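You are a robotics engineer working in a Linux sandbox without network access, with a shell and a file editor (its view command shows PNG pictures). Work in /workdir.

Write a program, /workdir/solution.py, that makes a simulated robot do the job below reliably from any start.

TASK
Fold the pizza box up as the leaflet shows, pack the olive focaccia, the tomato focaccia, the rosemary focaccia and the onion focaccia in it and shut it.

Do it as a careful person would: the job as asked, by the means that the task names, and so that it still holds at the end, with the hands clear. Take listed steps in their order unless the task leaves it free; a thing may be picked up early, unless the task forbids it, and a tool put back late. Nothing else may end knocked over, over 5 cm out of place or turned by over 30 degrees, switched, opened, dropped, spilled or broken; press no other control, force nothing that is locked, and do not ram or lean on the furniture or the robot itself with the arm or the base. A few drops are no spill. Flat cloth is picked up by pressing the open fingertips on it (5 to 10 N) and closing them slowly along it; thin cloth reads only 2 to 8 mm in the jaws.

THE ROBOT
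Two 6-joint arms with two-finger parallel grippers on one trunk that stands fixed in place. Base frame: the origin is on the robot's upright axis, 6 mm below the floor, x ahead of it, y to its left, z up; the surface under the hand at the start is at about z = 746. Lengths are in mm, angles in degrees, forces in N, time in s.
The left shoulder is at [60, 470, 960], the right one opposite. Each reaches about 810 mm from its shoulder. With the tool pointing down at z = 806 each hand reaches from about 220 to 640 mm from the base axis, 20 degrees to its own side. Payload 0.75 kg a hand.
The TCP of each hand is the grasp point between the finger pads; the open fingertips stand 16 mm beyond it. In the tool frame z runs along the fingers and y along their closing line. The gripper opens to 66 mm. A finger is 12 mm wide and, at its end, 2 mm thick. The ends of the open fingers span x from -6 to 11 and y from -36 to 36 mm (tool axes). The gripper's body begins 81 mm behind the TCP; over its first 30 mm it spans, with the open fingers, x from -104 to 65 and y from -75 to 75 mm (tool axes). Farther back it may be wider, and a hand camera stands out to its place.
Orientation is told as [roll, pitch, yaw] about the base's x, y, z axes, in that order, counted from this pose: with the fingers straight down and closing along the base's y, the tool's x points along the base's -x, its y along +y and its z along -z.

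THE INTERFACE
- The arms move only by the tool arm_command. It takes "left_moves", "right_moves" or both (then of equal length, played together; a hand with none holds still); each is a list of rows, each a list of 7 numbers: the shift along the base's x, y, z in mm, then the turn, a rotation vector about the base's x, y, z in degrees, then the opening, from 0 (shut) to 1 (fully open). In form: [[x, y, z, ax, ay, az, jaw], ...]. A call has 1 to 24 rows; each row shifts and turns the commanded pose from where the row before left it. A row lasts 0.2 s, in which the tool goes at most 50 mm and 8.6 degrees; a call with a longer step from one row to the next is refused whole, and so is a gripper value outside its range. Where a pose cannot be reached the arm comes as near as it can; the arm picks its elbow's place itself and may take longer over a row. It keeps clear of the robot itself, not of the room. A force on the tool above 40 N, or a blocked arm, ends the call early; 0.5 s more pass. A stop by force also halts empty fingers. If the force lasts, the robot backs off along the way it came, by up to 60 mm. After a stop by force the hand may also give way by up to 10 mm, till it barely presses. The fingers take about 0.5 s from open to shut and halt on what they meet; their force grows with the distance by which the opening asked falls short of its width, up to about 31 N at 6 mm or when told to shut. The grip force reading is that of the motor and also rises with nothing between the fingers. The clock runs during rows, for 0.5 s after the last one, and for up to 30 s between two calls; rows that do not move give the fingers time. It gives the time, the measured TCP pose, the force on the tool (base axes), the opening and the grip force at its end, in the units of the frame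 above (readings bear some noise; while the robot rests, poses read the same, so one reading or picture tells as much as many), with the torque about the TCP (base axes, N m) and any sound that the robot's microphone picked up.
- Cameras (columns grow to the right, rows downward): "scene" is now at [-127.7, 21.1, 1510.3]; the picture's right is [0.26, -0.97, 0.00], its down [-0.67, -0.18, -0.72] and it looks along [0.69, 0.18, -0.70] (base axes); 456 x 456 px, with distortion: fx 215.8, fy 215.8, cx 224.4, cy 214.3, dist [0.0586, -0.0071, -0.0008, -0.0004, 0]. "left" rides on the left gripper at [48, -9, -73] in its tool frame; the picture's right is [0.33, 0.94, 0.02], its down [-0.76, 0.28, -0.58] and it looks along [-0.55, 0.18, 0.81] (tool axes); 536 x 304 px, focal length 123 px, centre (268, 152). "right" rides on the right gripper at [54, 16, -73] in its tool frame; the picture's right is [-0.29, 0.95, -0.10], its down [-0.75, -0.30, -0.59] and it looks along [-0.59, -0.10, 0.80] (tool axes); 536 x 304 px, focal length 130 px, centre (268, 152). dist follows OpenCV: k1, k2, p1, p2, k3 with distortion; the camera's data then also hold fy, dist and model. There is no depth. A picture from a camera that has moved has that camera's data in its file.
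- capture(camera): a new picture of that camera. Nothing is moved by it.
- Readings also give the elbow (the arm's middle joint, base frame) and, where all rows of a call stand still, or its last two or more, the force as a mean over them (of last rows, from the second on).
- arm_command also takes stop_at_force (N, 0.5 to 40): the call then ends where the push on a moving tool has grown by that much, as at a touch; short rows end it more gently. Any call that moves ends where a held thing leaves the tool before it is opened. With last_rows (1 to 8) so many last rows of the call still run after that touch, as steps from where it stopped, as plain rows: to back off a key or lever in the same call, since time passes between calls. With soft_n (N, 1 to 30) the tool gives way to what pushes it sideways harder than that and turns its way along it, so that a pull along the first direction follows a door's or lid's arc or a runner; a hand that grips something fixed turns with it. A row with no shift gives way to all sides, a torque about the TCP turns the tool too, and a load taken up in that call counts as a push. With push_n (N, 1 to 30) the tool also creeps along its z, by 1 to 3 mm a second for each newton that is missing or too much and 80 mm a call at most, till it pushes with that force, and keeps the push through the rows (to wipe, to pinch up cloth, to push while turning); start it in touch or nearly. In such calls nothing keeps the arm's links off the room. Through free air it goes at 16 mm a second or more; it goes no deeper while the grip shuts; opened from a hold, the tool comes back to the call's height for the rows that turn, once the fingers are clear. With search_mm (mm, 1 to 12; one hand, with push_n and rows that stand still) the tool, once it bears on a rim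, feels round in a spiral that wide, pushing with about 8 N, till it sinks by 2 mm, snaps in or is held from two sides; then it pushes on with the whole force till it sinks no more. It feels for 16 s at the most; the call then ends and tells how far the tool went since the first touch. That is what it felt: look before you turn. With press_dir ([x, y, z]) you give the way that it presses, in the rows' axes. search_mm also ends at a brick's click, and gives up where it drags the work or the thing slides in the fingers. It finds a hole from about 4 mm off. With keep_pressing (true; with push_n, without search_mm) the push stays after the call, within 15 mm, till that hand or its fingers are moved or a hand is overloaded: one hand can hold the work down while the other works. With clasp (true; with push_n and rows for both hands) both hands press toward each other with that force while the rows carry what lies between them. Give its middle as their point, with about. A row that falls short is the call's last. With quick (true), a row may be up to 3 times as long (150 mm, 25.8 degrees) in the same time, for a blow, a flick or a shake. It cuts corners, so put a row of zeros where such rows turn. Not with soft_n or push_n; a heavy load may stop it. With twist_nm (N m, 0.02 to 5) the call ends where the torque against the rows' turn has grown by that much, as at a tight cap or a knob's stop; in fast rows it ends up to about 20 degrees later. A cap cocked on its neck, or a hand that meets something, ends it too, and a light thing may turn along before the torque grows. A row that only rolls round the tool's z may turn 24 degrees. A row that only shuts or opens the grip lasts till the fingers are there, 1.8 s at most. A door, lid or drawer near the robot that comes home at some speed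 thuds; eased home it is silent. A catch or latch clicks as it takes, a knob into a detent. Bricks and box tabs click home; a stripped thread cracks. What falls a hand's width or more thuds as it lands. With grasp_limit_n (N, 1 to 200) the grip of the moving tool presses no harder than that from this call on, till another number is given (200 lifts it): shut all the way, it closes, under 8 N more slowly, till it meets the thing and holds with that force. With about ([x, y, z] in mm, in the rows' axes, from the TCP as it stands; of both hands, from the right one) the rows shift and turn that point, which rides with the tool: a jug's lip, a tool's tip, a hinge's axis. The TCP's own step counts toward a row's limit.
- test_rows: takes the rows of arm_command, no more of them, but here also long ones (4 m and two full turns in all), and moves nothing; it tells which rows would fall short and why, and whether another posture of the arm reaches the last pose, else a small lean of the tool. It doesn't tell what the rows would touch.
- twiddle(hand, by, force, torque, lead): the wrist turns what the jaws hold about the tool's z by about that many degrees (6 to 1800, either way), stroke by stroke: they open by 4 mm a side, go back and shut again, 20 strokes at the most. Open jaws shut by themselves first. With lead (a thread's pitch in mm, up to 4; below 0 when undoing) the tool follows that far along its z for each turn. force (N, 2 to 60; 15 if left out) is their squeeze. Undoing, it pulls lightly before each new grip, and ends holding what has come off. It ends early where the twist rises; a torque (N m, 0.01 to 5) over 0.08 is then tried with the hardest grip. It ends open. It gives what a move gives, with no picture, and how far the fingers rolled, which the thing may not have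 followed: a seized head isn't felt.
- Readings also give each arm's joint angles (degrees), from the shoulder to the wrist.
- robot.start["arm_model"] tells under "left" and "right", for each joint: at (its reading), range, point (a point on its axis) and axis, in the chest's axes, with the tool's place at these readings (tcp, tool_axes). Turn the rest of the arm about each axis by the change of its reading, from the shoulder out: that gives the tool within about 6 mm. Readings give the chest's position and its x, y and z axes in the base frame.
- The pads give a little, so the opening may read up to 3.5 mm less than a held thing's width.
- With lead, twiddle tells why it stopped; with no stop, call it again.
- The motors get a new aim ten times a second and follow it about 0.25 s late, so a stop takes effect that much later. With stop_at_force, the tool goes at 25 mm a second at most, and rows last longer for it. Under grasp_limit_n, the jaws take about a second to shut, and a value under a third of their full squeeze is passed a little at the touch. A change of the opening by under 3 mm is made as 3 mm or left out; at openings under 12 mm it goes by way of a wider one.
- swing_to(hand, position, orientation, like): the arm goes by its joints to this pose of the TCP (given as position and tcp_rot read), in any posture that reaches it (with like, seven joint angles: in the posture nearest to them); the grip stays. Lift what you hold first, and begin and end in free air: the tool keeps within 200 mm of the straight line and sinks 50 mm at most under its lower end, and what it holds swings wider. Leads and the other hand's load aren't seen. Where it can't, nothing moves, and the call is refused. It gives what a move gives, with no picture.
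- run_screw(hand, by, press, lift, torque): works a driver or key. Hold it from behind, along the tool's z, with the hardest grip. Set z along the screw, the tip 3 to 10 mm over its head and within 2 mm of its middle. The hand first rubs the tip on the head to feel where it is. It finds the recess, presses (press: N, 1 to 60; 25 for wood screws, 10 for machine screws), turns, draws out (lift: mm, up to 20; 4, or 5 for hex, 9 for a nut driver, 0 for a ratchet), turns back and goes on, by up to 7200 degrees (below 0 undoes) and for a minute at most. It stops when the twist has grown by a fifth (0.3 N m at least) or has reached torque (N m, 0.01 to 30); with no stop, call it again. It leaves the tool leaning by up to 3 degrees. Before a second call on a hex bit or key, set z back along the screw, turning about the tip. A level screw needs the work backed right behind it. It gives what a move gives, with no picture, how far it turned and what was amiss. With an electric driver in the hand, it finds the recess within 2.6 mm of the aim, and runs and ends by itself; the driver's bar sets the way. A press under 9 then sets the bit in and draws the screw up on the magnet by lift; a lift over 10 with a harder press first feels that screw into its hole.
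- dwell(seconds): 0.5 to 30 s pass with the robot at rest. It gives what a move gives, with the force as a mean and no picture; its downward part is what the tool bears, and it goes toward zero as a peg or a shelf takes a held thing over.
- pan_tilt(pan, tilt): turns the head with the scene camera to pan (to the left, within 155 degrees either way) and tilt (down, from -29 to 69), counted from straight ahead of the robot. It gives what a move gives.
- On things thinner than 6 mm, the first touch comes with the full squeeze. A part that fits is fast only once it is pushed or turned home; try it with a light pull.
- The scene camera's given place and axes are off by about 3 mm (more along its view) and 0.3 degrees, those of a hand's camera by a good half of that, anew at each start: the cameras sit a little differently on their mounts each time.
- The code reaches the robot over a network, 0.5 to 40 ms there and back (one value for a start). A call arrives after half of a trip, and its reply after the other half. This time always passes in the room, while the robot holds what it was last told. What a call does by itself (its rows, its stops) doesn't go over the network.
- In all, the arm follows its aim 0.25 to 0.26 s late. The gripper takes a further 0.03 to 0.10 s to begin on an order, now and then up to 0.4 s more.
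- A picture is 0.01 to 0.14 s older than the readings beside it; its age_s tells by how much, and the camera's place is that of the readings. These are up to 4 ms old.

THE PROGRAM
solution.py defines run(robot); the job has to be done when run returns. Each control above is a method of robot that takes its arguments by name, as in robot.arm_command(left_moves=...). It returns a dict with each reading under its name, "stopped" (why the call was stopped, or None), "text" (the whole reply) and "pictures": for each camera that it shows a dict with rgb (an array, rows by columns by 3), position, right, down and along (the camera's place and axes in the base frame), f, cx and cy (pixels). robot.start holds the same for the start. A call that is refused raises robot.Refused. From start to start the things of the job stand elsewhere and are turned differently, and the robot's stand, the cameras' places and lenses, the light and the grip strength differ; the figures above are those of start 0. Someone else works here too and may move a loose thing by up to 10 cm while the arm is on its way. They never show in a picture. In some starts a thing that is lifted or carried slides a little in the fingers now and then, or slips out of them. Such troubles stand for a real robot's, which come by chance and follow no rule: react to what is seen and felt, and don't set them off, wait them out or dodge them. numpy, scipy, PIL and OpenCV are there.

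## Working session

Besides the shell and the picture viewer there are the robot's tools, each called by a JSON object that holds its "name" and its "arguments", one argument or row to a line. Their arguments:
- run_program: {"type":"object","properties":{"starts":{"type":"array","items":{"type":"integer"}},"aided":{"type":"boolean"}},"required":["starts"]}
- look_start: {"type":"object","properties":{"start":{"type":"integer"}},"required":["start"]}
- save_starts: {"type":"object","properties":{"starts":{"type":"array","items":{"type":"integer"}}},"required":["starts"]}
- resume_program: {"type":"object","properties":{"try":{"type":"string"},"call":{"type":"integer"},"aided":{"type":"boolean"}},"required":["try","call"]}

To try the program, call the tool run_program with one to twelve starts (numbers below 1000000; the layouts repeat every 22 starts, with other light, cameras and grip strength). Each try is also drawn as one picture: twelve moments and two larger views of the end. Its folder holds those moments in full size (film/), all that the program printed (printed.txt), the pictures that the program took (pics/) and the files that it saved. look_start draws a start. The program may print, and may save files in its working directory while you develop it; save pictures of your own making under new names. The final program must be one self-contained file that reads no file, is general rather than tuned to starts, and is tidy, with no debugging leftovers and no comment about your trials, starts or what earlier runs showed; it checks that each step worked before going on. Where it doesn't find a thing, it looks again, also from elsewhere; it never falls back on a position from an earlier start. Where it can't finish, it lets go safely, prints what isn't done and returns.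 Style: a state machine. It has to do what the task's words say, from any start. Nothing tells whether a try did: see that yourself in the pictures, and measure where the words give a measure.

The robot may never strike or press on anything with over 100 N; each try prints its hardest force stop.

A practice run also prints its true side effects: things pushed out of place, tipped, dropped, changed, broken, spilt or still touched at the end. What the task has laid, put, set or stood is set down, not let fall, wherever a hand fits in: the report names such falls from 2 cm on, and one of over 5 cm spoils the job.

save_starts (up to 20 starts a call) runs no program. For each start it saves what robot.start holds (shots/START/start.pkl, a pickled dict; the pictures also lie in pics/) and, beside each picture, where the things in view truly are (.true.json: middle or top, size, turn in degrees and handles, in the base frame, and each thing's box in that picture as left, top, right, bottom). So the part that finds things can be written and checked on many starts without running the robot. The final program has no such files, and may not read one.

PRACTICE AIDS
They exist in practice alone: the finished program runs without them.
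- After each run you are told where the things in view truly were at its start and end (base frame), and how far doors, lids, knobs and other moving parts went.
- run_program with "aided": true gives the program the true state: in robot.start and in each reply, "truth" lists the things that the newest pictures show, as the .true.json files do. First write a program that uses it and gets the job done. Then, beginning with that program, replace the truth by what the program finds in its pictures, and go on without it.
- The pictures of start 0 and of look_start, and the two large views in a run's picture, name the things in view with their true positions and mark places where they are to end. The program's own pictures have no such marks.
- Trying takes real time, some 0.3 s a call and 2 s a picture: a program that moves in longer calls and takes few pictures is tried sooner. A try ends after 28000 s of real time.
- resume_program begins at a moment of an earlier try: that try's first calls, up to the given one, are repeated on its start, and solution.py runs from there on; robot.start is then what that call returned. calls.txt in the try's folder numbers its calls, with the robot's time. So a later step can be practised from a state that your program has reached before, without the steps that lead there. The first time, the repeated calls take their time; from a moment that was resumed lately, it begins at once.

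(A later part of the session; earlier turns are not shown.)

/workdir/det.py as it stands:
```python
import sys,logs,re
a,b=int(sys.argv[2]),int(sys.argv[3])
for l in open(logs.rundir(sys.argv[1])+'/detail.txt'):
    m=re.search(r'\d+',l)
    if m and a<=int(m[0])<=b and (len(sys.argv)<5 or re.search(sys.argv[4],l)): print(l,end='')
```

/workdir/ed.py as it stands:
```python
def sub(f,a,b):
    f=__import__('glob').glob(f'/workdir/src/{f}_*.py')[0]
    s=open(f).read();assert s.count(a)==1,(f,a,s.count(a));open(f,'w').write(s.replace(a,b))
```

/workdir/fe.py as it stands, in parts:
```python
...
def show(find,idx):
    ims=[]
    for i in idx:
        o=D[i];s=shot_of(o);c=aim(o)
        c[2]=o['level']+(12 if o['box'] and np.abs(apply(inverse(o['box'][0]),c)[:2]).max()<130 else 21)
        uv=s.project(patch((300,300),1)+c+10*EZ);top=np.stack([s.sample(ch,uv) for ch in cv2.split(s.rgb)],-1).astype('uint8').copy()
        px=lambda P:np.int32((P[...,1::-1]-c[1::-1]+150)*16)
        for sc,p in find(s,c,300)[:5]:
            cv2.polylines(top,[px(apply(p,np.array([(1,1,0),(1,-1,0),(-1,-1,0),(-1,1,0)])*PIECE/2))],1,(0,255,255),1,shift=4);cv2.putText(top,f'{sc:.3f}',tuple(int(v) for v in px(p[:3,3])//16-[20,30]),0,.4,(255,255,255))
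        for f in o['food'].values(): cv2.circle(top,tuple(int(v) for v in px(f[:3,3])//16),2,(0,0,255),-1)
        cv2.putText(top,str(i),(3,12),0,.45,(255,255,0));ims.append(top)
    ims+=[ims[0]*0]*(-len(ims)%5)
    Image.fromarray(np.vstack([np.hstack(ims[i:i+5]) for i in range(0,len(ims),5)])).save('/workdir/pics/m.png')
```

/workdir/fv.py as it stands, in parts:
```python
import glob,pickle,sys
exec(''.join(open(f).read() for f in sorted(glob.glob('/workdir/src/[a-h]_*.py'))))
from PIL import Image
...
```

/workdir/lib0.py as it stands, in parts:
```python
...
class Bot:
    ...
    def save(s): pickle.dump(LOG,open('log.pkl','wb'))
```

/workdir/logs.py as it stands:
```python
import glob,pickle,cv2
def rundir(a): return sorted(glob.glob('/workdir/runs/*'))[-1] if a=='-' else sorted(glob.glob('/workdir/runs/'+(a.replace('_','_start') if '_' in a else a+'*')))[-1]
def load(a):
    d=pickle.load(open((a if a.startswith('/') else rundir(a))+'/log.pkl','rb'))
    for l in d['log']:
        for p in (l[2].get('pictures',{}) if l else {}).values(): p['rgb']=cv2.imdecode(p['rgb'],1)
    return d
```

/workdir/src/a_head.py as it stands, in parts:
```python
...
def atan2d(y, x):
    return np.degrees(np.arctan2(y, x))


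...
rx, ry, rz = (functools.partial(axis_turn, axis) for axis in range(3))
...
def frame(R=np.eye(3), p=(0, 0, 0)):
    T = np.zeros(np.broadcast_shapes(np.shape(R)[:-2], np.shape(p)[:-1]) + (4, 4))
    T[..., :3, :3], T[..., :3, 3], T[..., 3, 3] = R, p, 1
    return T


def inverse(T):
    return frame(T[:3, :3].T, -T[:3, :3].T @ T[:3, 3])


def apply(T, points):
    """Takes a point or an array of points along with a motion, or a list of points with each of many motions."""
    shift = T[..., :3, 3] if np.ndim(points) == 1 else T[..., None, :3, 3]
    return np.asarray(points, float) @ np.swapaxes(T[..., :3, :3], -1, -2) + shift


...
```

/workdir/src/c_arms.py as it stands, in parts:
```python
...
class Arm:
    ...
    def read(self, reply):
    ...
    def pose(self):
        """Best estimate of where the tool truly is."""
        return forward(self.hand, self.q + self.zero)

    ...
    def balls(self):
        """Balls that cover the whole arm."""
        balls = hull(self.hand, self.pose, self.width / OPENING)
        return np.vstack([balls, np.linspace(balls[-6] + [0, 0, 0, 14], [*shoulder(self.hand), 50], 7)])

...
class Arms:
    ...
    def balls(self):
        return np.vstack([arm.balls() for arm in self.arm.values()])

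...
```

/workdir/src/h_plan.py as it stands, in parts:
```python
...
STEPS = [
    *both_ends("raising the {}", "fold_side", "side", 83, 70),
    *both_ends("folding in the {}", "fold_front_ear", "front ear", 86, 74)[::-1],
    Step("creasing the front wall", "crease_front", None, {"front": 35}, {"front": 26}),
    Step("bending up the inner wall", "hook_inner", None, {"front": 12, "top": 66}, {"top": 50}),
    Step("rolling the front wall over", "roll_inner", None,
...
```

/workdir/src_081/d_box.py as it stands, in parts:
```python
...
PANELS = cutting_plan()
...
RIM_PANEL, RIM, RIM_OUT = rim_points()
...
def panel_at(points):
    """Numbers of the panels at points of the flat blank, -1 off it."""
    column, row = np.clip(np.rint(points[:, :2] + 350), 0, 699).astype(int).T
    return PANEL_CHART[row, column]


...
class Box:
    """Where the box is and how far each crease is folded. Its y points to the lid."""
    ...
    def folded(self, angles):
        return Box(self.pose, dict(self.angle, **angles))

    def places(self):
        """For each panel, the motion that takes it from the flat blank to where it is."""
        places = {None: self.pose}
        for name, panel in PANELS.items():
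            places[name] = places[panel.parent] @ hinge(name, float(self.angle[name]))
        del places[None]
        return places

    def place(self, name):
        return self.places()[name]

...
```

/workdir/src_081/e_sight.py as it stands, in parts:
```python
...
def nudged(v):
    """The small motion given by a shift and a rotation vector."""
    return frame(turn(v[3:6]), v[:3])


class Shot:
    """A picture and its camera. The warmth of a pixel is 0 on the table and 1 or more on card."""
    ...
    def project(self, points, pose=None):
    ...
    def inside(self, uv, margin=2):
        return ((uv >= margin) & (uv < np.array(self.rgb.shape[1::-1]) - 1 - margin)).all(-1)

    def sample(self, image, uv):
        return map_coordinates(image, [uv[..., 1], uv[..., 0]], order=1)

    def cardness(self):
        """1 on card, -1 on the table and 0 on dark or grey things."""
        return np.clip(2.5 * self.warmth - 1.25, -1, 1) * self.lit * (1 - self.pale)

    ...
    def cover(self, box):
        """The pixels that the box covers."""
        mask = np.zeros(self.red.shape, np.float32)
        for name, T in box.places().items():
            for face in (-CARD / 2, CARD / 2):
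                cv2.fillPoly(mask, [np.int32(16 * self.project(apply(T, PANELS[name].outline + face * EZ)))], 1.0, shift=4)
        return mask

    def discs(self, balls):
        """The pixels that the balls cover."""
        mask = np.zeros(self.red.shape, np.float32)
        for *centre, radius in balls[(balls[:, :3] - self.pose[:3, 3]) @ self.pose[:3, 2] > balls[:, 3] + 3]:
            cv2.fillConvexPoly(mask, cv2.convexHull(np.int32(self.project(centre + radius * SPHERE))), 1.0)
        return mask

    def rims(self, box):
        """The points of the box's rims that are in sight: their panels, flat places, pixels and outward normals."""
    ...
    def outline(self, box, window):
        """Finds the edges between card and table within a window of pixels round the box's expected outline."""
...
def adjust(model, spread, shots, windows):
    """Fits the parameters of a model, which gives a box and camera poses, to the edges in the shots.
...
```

```bash
cd /workdir && rm -rf src_084 && cp -r src src_084; python3 det.py 084_36 540 556 ; python3 det.py 084_43 535 552; for s in 28 31 36 43; do python3 det.py 084_$s 0 999 'PACKED' | awk '{printf "%s:%s ",$3,$4} END {print $0}';  python3 det.py 084_$s 0 999 'piece err' | awk '{printf "%s,%s,%s ",$3,$4,$6}'; echo; done; python3 det.py 084_36 166 176; python3 lg.py 084_28 78 81 q;  python3 det.py 084_28 79 81 '!!'; python3 lg.py 084_43 73 79 q; python3 det.py 084_43 76 79 '!!'
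```

```text
#545 GRASP r[-9 -288 14] off[1 -1 -1] F[-0 0 2] w41 [387 1]y-1
!! 547 stopped in row 9 (right hand) the held thing left the tool; the commanded pose is now the measured one
#553 TROUBLE the focaccia is not between the fingers [387 1]y-1
#535 grips pitch=25 lean=27 cost=2.7 [387 25]y-4
#537 piece err[4 -0 1] -1 [387 25]y-4
#537 grips pitch=25 lean=27 cost=2.7 [387 25]y-4
#543 GRASP r[179 -304 13] off[-1 1 -3] F[-1 -0 2] w37 [387 25]y-4
!! 546 stopped in row 6 (right hand) the held thing left the tool; the commanded pose is now the measured one
#550 TROUBLE the focaccia is not between the fingers [387 25]y-4
0/0:0 1/1:0 2/2:0 3/3:0 4/4:0 #704 PACKED 4/4 0 ol[35 44 12]-0 to[-38 43 12]-1 ro[33 -25 12]-0 on[-38 -28 12]-4 [358 29]y6
err[3,1,1 err[-4,0,1 err[4,-1,5 err[2,-2,5 
0/0:0 1/1:0 2/2:0 3/3:0 4/4:0 #587 PACKED 4/4 0 ol[36 41 11]-1 to[-36 40 11]-0 ro[-39 -34 11]-0 on[36 -28 11]-0 [389 -1]y-3
err[3,-0,1 err[2,-1,0 err[-3,-2,4 err[-3,1,1 err[-3,0,3 
0/0:0 0/0:0 1/1:0 2/2:0 3/3:0 4/4:0 #665 PACKED 4/4 0 ol[36 42 11]-1 to[37 -33 11]-1 ro[-38 45 11]-2 on[-38 -35 11]0 [387 1]y-1
err[1,-1,1 err[-2,2,0 err[2,1,3 err[-3,-1,1 err[-3,-1,2 err[-0,-3,3 err[0,-3,3 
0/0:0 1/1:0 2/1:0 3/2:0 4/3:0 #607 PACKED 4/3 0 ol[37 43 11]-1 to[-41 43 11]0 ro[38 -33 11]0 on[-37 -30 11]-1 [387 25]y-4
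err[-4,1,1 err[4,-0,-1 err[-3,0,3 err[-3,-3,3 
#166 glide 7.3 4.2 l[-124 -46 5] off[2 -1 2] F[-1 4 1] w66 [423 78]y3
#167 glide 6.6 1.7 l[-124 -46 3] off[-0 -1 0] F[-1 3 1] w66 [423 78]y3
#168 glide 4.6 0.9 l[-122 -46 2] off[-1 -1 -0] F[-1 3 1] w66 [423 78]y3
#169 glide 1.1 0.6 l[-118 -45 2] off[-0 -0 -0] F[-2 2 1] w66 [423 78]y3
#170 glide -0.5 0.3 l[-117 -45 1] off[-2 0 -0] F[-2 5 3] w66 [423 78]y3
#171 edge 0.2 l[-115 -44 1] off[1 1 0] F[-14 -1 2] w66 crease=[-100 -44 -4] [423 78]y3
#172 pry 8 -1,-3 l[-114 -41 4] off[1 4 -5] F[-16 -3 -3] w66 [425 80]y2 ns=4
#173 pry 20 -1,-1 l[-112 -41 16] off[-0 4 -5] F[-20 2 -1] w66 [426 80]y2 ns=19
#174 pry 35 -28,28 l[-68 -29 36] off[37 15 4] F[-4 -2 0] w66 [426 80]y2 ns=92
#175 reached 19 r[45 -96 3] off[-1 -1 -0] F[1 2 27] w0 [426 80]y2 ns=45
#175 TROUBLE the finger slipped off the near side [426 80]y2
78 cap lF[5 0 6] rF[-6 -5 8] [312 170 734]
79 cap lF[5 0 6] rF[-6 -5 8] [312 170 734]
80 arm L11 [-82 161 0]r[0 -3 -31]F[7 4 12]w0 q[34 14 148 -2 15 5] R11 [18 -106 4]r[23 -8 71]F[-6 -6 9]w0 q[56 65 44 25 72 -25] [311 171 734]
81 swi L0 [-82 161 1]r[0 -3 -31]F[1 1 4]w0 q[34 14 148 -2 15 4] rF[-6 -5 9] [311 171 734]
!! 80 left hand out of reach, approached as far as the arm can row 9 (row 9: the arm would meet the robot's body; short by 4.0 mm and 0.0 degrees)
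73 arm L2 [-3 191 -0]r[2 0 -51]F[-5 6 33]w0 q[44 18 132 -4 30 -3] rF[-4 -5 10] [364 95 750]
74 arm L16 [6 206 1]r[2 -1 -52]F[-1 -5 13]w0 q[27 14 140 -4 24 -21] R16 [-41 -88 6]r[0 -26 53]F[3 -4 8]w0 q[66 45 82 -11 29 21] [338 152 750]
75 cap lF[-1 -5 13] rF[3 -4 8] [338 152 750]
76 cap lF[-1 -5 13] rF[3 -4 8] [338 152 750]
77 cap lF[-1 -5 13] rF[3 -4 8] [338 152 750]
78 arm L11 [7 208 0]r[2 -0 -52]F[1 -4 11]w0 q[24 14 141 -4 24 -23] R11 [-45 -87 5]r[0 -26 53]F[3 -6 9]w0 q[69 46 80 -14 30 27] [325 163 750]
79 swi lF[1 -4 12] R0 [-45 -87 5]r[0 -25 53]F[-1 -2 2]w0 q[69 46 80 -14 30 27] [325 163 750]
!! 78 right hand out of reach, approached as far as the arm can row 6 (row 6: the arm would meet the robot's body; short by 4.0 mm and 0.0 degrees)
```

```bash
cd /workdir && python3 - <<'E'
from ed import sub
sub('g','SLOTS = ((36, 38), (-38, 38), (36, -32), (-38, -32))','SLOTS = ((36, 35), (-38, 35), (36, -34), (-38, -34))')
E
cat > mklook.py <<'E'
"""collects the looks of runs from a number on"""
import logs,glob,pickle,numpy as np,sys,os
os.makedirs('/workdir/looks',exist_ok=True)
for d in sorted(glob.glob('/workdir/runs/*')):
    b=os.path.basename(d).replace('start','')
    if int(b[:3])<81 or not os.path.exists(d+'/log.pkl') or os.path.exists(f'/workdir/looks/{b}.pkl'): continue
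    L=logs.load(d);out=[]
    for l in L['looks']:
        if l['true']: out.append(dict(l,run=b,shots=[dict(L['shots'][n],camera=L['log'][n-1][1]['camera'],pic=L['log'][n-1][2]['pictures'][L['log'][n-1][1]['camera']]) for n in l['n']]))
    pickle.dump(out,open(f'/workdir/looks/{b}.pkl','wb'));print(b,len(out),end='; ')
E
python3 mklook.py; cat > lv.py <<'E'
import glob,pickle,sys
exec(''.join(open(f).read() for f in sorted(glob.glob('/workdir/src/[a-h]_*.py'))))
from PIL import Image
np.set_printoptions(precision=1,suppress=True,linewidth=220)
def looks(*pats): return [l for p in pats for f in sorted(glob.glob(f'/workdir/looks/{p}*.pkl')) for l in pickle.load(open(f,'rb'))]
def shots_of(l):
    out=[]
    for o in l['shots']:
        s=Shot(o['camera'],o['pic'],None,o['level']);s.pose=o['pose'];s.robot=o['robot'];out.append(s)
    return out
def tile(s,boxes,text='',size=300,extra=None):
    B=boxes[0];uv=s.project(B.balls()[:,:3]);uv=uv[s.inside(uv)] if s.inside(uv).sum()>5 else np.array([[100,0],[400,300.]])
    c=(uv.min(0)+uv.max(0))/2;k=size/(np.ptp(uv,axis=0).max()*1.15+6);M=np.array([[k,0,size/2-k*c[0]],[0,k,size/2-k*c[1]]])
    im=cv2.warpAffine(np.uint8(255*(s.rgb/255)**.85),M,(size,size),flags=cv2.INTER_CUBIC)
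    for B,col in zip(boxes[1:],[(0,255,255),(255,0,255),(0,0,255)]):
        for p in s.rims(B)[2]: cv2.circle(im,tuple(int(v) for v in np.rint(M@[*p,1])),1,col,-1)
    if s.camera!='scene': im=im[::-1,::-1].copy()
    cv2.putText(im,text,(3,12),0,.45,(255,255,0));return im
def sheet(ims,n=6):
    ims=ims+[ims[0]*0]*(-len(ims)%n);Image.fromarray(np.vstack([np.hstack(ims[i:i+n]) for i in range(0,len(ims),n)])).save('/workdir/pics/m.png')
E
cat > t.py <<'E'
from lv import *
ims=[]
R=[looks(p) for p in ('084_28','084_31','084_36','084_43')]
for k,st in enumerate((1,3,4,5,6,8,9,11,12,14)):
    l=[l for l in R[k%4] if l['step']==st and l['tag']=='look'][-1]
    ims+=[tile(s,[Box(*l['true'])],f"{l['run']} st{st} {s.camera}",260) for s in shots_of(l)]
sheet(ims)
E
python3 t.py
```

```text
081_0 14; 081_1 10; 081_2 20; 081_4 17; 082_22 64; 082_23 43; 082_25 8; 082_27 11; 082_29 10; 082_37 21; 083_44 56; 083_47 49; 083_49 45; 083_51 42; 083_59 58; 084_28 44; 084_31 32; 084_36 38; 084_43 33; 
```

View /workdir/pics/m.png

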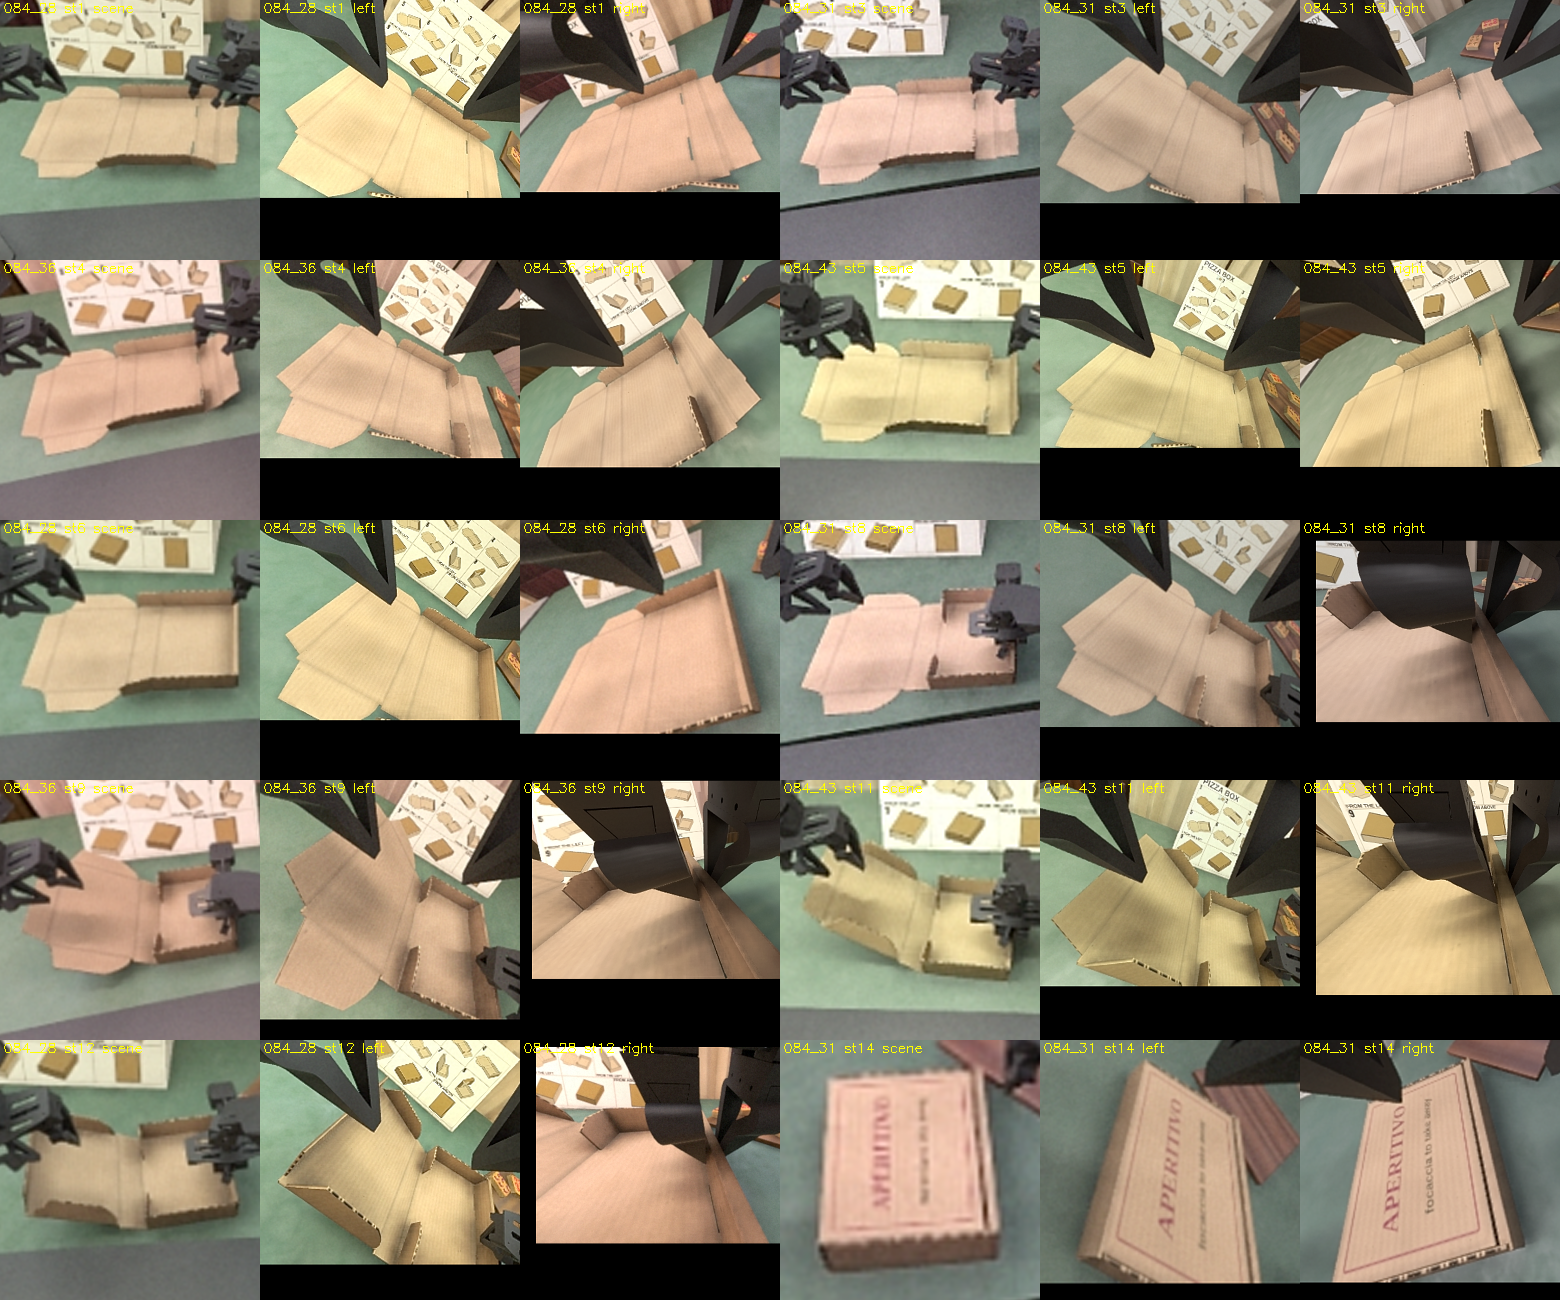

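```bash
cd /workdir && cat > le.py <<'E'
from lv import *
import time,multiprocessing as mp
short=lambda k:''.join(w[0] for w in k.split()) if ' ' in k else k
def cases(pats,tag='look'):
    L=[l for l in looks(*pats)];out=[]
    for i,l in enumerate(L):
        if l['tag']!=tag: continue
        prev=[p for p in L[:i] if p['run']==l['run'] and p['tag']=='look']
        l['changed']=[k for k in STEPS[l['step']].result if prev and (l['expect'][1][k]!=prev[-1]['true'][1][k] or abs(l['expect'][1][k]-l['true'][1][k])>8)]
        if l['changed']: l['changed']=list(STEPS[l['step']].result)
        l['id']=f"{l['run']}#{l['n'][0]}s{l['step']}";out.append(l)
    return out
def perr(B,T):
    E=inverse(T)@B.pose;return np.array([*E[:2,3],atan2d(E[1,0],E[0,0])])
def report(C,R,lim=(3.5,1.5,7)):
    P=np.array([perr(r[0],l['true'][0]) for l,r in zip(C,R)]);print(len(C),'pose',np.percentile(np.abs(P),[50,90,100],axis=0).T.round(1).tolist(),'fit',np.percentile([r[1] for r in R],[0,5,50]).round(2).tolist())
    A=collections.defaultdict(list);bad=[]
    for l,r,p in zip(C,R,P):
        t=''
        for k in PANELS:
            e=r[0].angle[k]-l['true'][1][k]
            if k in l['changed']: A[short(k)].append(e)
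            if abs(e)>lim[2] and (k in l['changed'] or l['step']<14): t+=f" {short(k)}{'*'*(k in l['changed'])}={r[0].angle[k]:.0f}/{l['true'][1][k]:.0f}"
        if np.hypot(*p[:2])>lim[0] or abs(p[2])>lim[1]: t+=f' P{p.round().astype(int).tolist()}f{r[1]:.2f}'.replace(', ',',')
        if t: bad.append(l['id'][1:]+t)
    print(' '.join(f'{k}:{np.median(v):.0f}±{np.percentile(np.abs(v),80):.0f}' for k,v in A.items()));print(len(bad),'; '.join(bad[:28]))
def _one(i): return F(C[i])
def evaluate(f,pats,tag='look',**k):
    global C,F
    C,F=cases(pats,tag),f;t=time.time()
    with mp.Pool(2) as p: R=p.map(_one,range(len(C)),4)
    print(f'{(time.time()-t)*2/len(C):.1f}s',end=' ');report(C,R,**k);pickle.dump({l['id']:(r[0].pose,r[0].angle) for l,r in zip(C,R)},open('/tmp/last.pkl','wb'));return C,R
def show(ids):
    last=pickle.load(open('/tmp/last.pkl','rb'));ims=[]
    for i in ids.split():
        l=[l for t in('look','glance') for l in cases(['0'+i.split('#')[0]],t) if l['id'][1:].startswith(i+'s')][0];T=Box(*l['true'])
        ims+=[tile(s,[T,Box(*last[l['id']])],l['id'],260) for s in (shots_of(l)*2)[:3]]
    sheet(ims)
E
cat > t.py <<'E'
from le import *
evaluate(lambda l:(Box(*l['expect']),0),['084'],lim=(12,5,9))
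def refit(box,shots,windows,loose):
    names=list(loose)
    def model(x):
        b=Box(box.pose@frame(rz(x[2]),[*x[:2],0]),box.angle).folded({n:box.angle[n]+d for n,d in zip(names,x[3:])})
        return b,[p@nudged(v) for p,v in zip(start,x[3+len(names):].reshape(-1,6))]
    start=[s.pose for s in shots]
    spread=np.r_[12,12,5,list(loose.values()),np.concatenate([[.5]*3+[.03]*3 if s.camera=='scene' else [1.5]*3+[.4]*3 for s in shots])]
    x,m=adjust(model,spread,shots,windows)
    return model(x)[0],np.mean(np.abs(np.concatenate(m))<1)
def f(l):
    B=Box(l['expect'][0],l['true'][1]);return refit(B,shots_of(l),(14,8,4,2),{})
evaluate(f,['084'])
E
export OMP_NUM_THREADS=1; python3 t.py
```

```text
0.0s 89 pose [[1.4, 5.4, 35.9], [1.6, 5.9, 25.9], [0.5, 2.7, 20.2]] fit [0.0, 0.0, 0.0]
fs:1±1 ns:-1±4 nfe:0±3 ffe:0±1 front:1±1 top:2±3 inner:-2±2 fbe:2±3 nbe:-0±5 back:1±2 fw:1±2 nw:-1±2 flap:-0±0 lid:-1±1
15 84_28#77s0 P[-9,-6,20]f0.00; 84_28#90s0 P[-2,3,-13]f0.00; 84_28#200s1 nfe=0/-13 nbe=0/-14; 84_28#226s2 ns=87/74; 84_28#245s3 ns=74/85; 84_28#348s5 P[7,-17,2]f0.00; 84_28#470s8 nbe*=95/78; 84_31#161s1 nbe=0/-9; 84_31#286s5 P[7,-14,2]f0.00; 84_36#76s0 P[-16,25,-4]f0.00; 84_36#183s1 ns*=0/45; 84_43#75s0 P[-36,26,-12]f0.00; 84_43#87s0 P[14,-13,4]f0.00; 84_43#197s1 nfe=0/-12 nbe=0/-12; 84_43#322s5 P[5,-16,2]f0.00
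0.2s 89 pose [[0.5, 1.5, 8.8], [0.4, 1.1, 7.1], [0.2, 0.4, 18.1]] fit [0.53, 0.83, 0.91]
fs:0±0 ns:0±0 nfe:0±0 ffe:0±0 front:0±0 top:0±0 inner:0±0 fbe:0±0 nbe:0±0 back:0±0 fw:0±0 nw:0±0 flap:0±0 lid:0±0
4 84_28#77s0 P[9,7,18]f0.53; 84_36#483s10 P[6,0,0]f0.83; 84_43#75s0 P[-6,-1,-3]f0.77; 84_43#668s14 P[-4,-1,0]f0.89
```

```bash
cd /workdir && cat > t.py <<'E'
from le import *
def prep(s):
    L=cv2.GaussianBlur(np.log(s.rgb[...,0]+10),(0,0),.7)
    s.grad=np.gradient(L)[::-1];s.open=1-s.discs(s.robot);s.card=s.cardness()*s.open;s.L=L
def parts(s,box):
    panel,flat,uv,normal=s.rims(box)
    g=np.max([np.abs(sum(s.sample(G,uv+d*normal)*normal[:,k] for k,G in enumerate(s.grad))) for d in (-.7,0,.7)],0)
    T=np.array(list(box.places().values()))
    out=RIM_OUT[cdist(flat[:,:2],RIM[:,:2]+1e-3*(RIM_PANEL[:,None]*0)).argmin(1)] if 0 else None
    return panel,flat,g,s.sample(s.open,uv)
NAMES=list(PANELS)
FREE=panel_at(RIM+2.5*RIM_OUT)
def scan(l):
    shots=[s for s in shots_of(l) if s.camera not in l['busy']];B=Box(*l['true']);res={}
    for s in shots: prep(s)
    st=STEPS[l['step']]
    for name in st.result if st.skill!='roll_inner' else ['front']:
        angs=np.arange(-15,125,3.);sc=[]
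        for a in angs:
            b=B.folded({name:a});e=[];c=[]
            for s in shots:
                panel,flat,g,op=parts(s,b)
                cut=EDGE[np.clip(np.rint(flat[:,1]+350),0,699).astype(int),np.clip(np.rint(flat[:,0]+350),0,699).astype(int)]
                e.append([((g/(g+g0)-.4)*op*cut).sum() for g0 in (.025,.05)]+[(s.cover(b)*s.card).sum()/(s.cover(B).sum())])
            sc.append(np.sum(e,0))
        res[name]=(B.angle[name],angs,np.array(sc))
    return l['id'],res
EDGE=np.ones((700,700))
for n,p in PANELS.items():
    if p.parent:
        on=p.outline[np.abs((p.outline-p.crease)@p.out)<.3];cv2.line(EDGE,*[tuple(int(v) for v in np.rint(q[:2]+350)) for q in on[:2]],0,3)
if __name__=='__main__':
    C=cases(['084','083'])
    with mp.Pool(2) as p: R=p.map(scan,C,4)
    pickle.dump(R,open('/tmp/scan.pkl','wb'))
E
time python3 t.py; cat > t2.py <<'E'
from le import *
R=pickle.load(open('/tmp/scan.pkl','rb'))
for w in ([1,0,0],[0,1,0],[0,0,1],[1,0,300],[0,1,300],[0,1,1000]):
    A=collections.defaultdict(list)
    for i,r in R:
        for n,(t,a,sc) in r.items():
            if not i.endswith('s14') or n=='lid': A[short(n)].append(a[(sc@w).argmax()]-t)
    print(w,' '.join(f'{k}:{np.median(np.abs(v)):.0f}/{(np.abs(v)>8).sum()}of{len(v)}' for k,v in A.items()))
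E
python3 t2.py
```

```text
[1, 0, 0] fs:3/6of32 ns:4/6of21 nfe:2/2of11 ffe:3/0of17 front:1/9of45 top:2/0of16 fbe:2/0of14 nbe:2/1of11 back:1/0of23 fw:2/6of15 nw:2/2of11 flap:3/1of11 lid:2/1of6
[0, 1, 0] fs:3/3of32 ns:4/6of21 nfe:2/2of11 ffe:3/0of17 front:1/9of45 top:2/0of16 fbe:2/1of14 nbe:2/1of11 back:1/0of23 fw:2/6of15 nw:2/2of11 flap:3/1of11 lid:2/1of6
[0, 0, 1] fs:3/5of32 ns:6/8of21 nfe:84/9of11 ffe:2/4of17 front:1/1of45 top:2/0of16 fbe:5/6of14 nbe:98/11of11 back:1/0of23 fw:7/7of15 nw:15/10of11 flap:3/1of11 lid:4/1of6
[1, 0, 300] fs:3/4of32 ns:6/8of21 nfe:2/2of11 ffe:3/0of17 front:1/8of45 top:1/0of16 fbe:1/0of14 nbe:2/1of11 back:1/0of23 fw:3/2of15 nw:2/4of11 flap:1/1of11 lid:2/1of6
[0, 1, 300] fs:3/3of32 ns:6/7of21 nfe:1/1of11 ffe:1/0of17 front:1/7of45 top:1/0of16 fbe:2/0of14 nbe:2/1of11 back:1/0of23 fw:3/2of15 nw:4/4of11 flap:1/1of11 lid:2/1of6
[0, 1, 1000] fs:3/2of32 ns:6/8of21 nfe:1/0of11 ffe:2/0of17 front:1/0of45 top:1/0of16 fbe:2/0of14 nbe:2/1of11 back:1/0of23 fw:6/5of15 nw:4/4of11 flap:1/1of11 lid:2/1of6
real	2m26.072s
user	4m45.229s
sys	0m1.790s
```

```bash
cd /workdir && cat > t2.py <<'E'
from le import *
R=pickle.load(open('/tmp/scan.pkl','rb'));C={l['id']:l for l in cases(['084','083'])};ims=[];seen=set()
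for i,r in R:
    for n,(t,a,sc) in r.items():
        e=a[(sc@[0,1,300]).argmax()]
        if abs(e-t)>8 and (not i.endswith('s14') or n=='lid'):
            print(i,short(n),round(t),e,end='; ')
            if (n,i[:3]) not in seen and len(ims)<24:
                seen.add((n,i[:3]));B=Box(*C[i]['true']);T=B.place(n);S=shots_of(C[i])
                for s in S[:2]:
                    uv=s.project(apply(T,PANELS[n].outline));c=uv.mean(0);k=300/(np.ptp(uv,axis=0).max()*1.3+14);M=np.array([[k,0,150-k*c[0]],[0,k,150-k*c[1]]])
                    im=cv2.warpAffine(np.uint8(s.rgb),M,(300,300),flags=cv2.INTER_CUBIC)
                    for b,col in ((B,(0,255,255)),(B.folded({n:e}),(255,0,255))):
                        p,_,uv,_=s.rims(b)
                        for q in uv[p==list(PANELS).index(n)]: cv2.circle(im,tuple(int(v) for v in np.rint(M@[*q,1])),1,col,-1)
                    cv2.putText(im,f'{i} {short(n)} {t:.0f}>{e:.0f}',(3,12),0,.45,(255,255,0));ims.append(im)
sheet(ims)
E
python3 t2.py; python3 det.py 083_44 515 523 'flat|squeeze';python3 det.py 083_51 460 468 'flat|squeeze'
```

```text
084_28#77s0 fs 0 12.0; 084_28#156s1 ns 0 -9.0; 084_28#586s12 flap 0 9.0; 084_28#750s14 lid 93 105.0; 084_31#335s6 front 90 102.0; 084_36#383s6 front 89 75.0; 084_36#483s10 fw 98 81.0; 084_43#370s6 front 89 75.0; 083_44#156s1 ns 87 75.0; 083_44#386s6 front 89 75.0; 083_47#190s1 ns 86 75.0; 083_47#452s6 front 90 99.0; 083_47#507s8 nbe 95 84.0; 083_47#570s11 nw 0 -15.0; 083_49#70s0 fs 0 9.0; 083_49#147s1 ns 0 -9.0; 083_49#183s1 ns 10 -3.0; 083_49#247s1 ns 86 72.0; 083_51#372s6 front 90 75.0; 083_51#496s10 fw 98 90.0; 083_51#528s11 nw 101 57.0; 083_59#71s0 fs 0 75.0; 083_59#217s1 ns 87 78.0; 083_59#234s2 nfe -14 0.0; 083_59#475s6 front 89 102.0; 083_59#613s11 nw 0 -12.0; 083_59#652s11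 nw 101 60.0; #515 squeeze l[49 203 107] off[2 2 3] F[-4 2 5] w45 [332 134]y-5 back=33 fw=112 lid=6
#516 squeeze l[51 208 100] off[0 2 1] F[-4 1 4] w30 [334 134]y-7 back=31 fw=134
#517 flat l[52 208 99] off[1 3 1] F[-3 3 3] w29 [335 134]y-7 back=30
#460 squeeze l[51 202 110] off[4 1 6] F[-6 3 6] w46 [386 104]y-1 back=32 fw=108 lid=7
#461 squeeze l[53 206 104] off[2 1 5] F[-6 3 6] w31 [389 104]y-2 tilt1 back=30 fw=130 lid=9
#462 flat l[54 206 103] off[3 1 4] F[-6 3 5] w31 [390 104]y-2 tilt1
```

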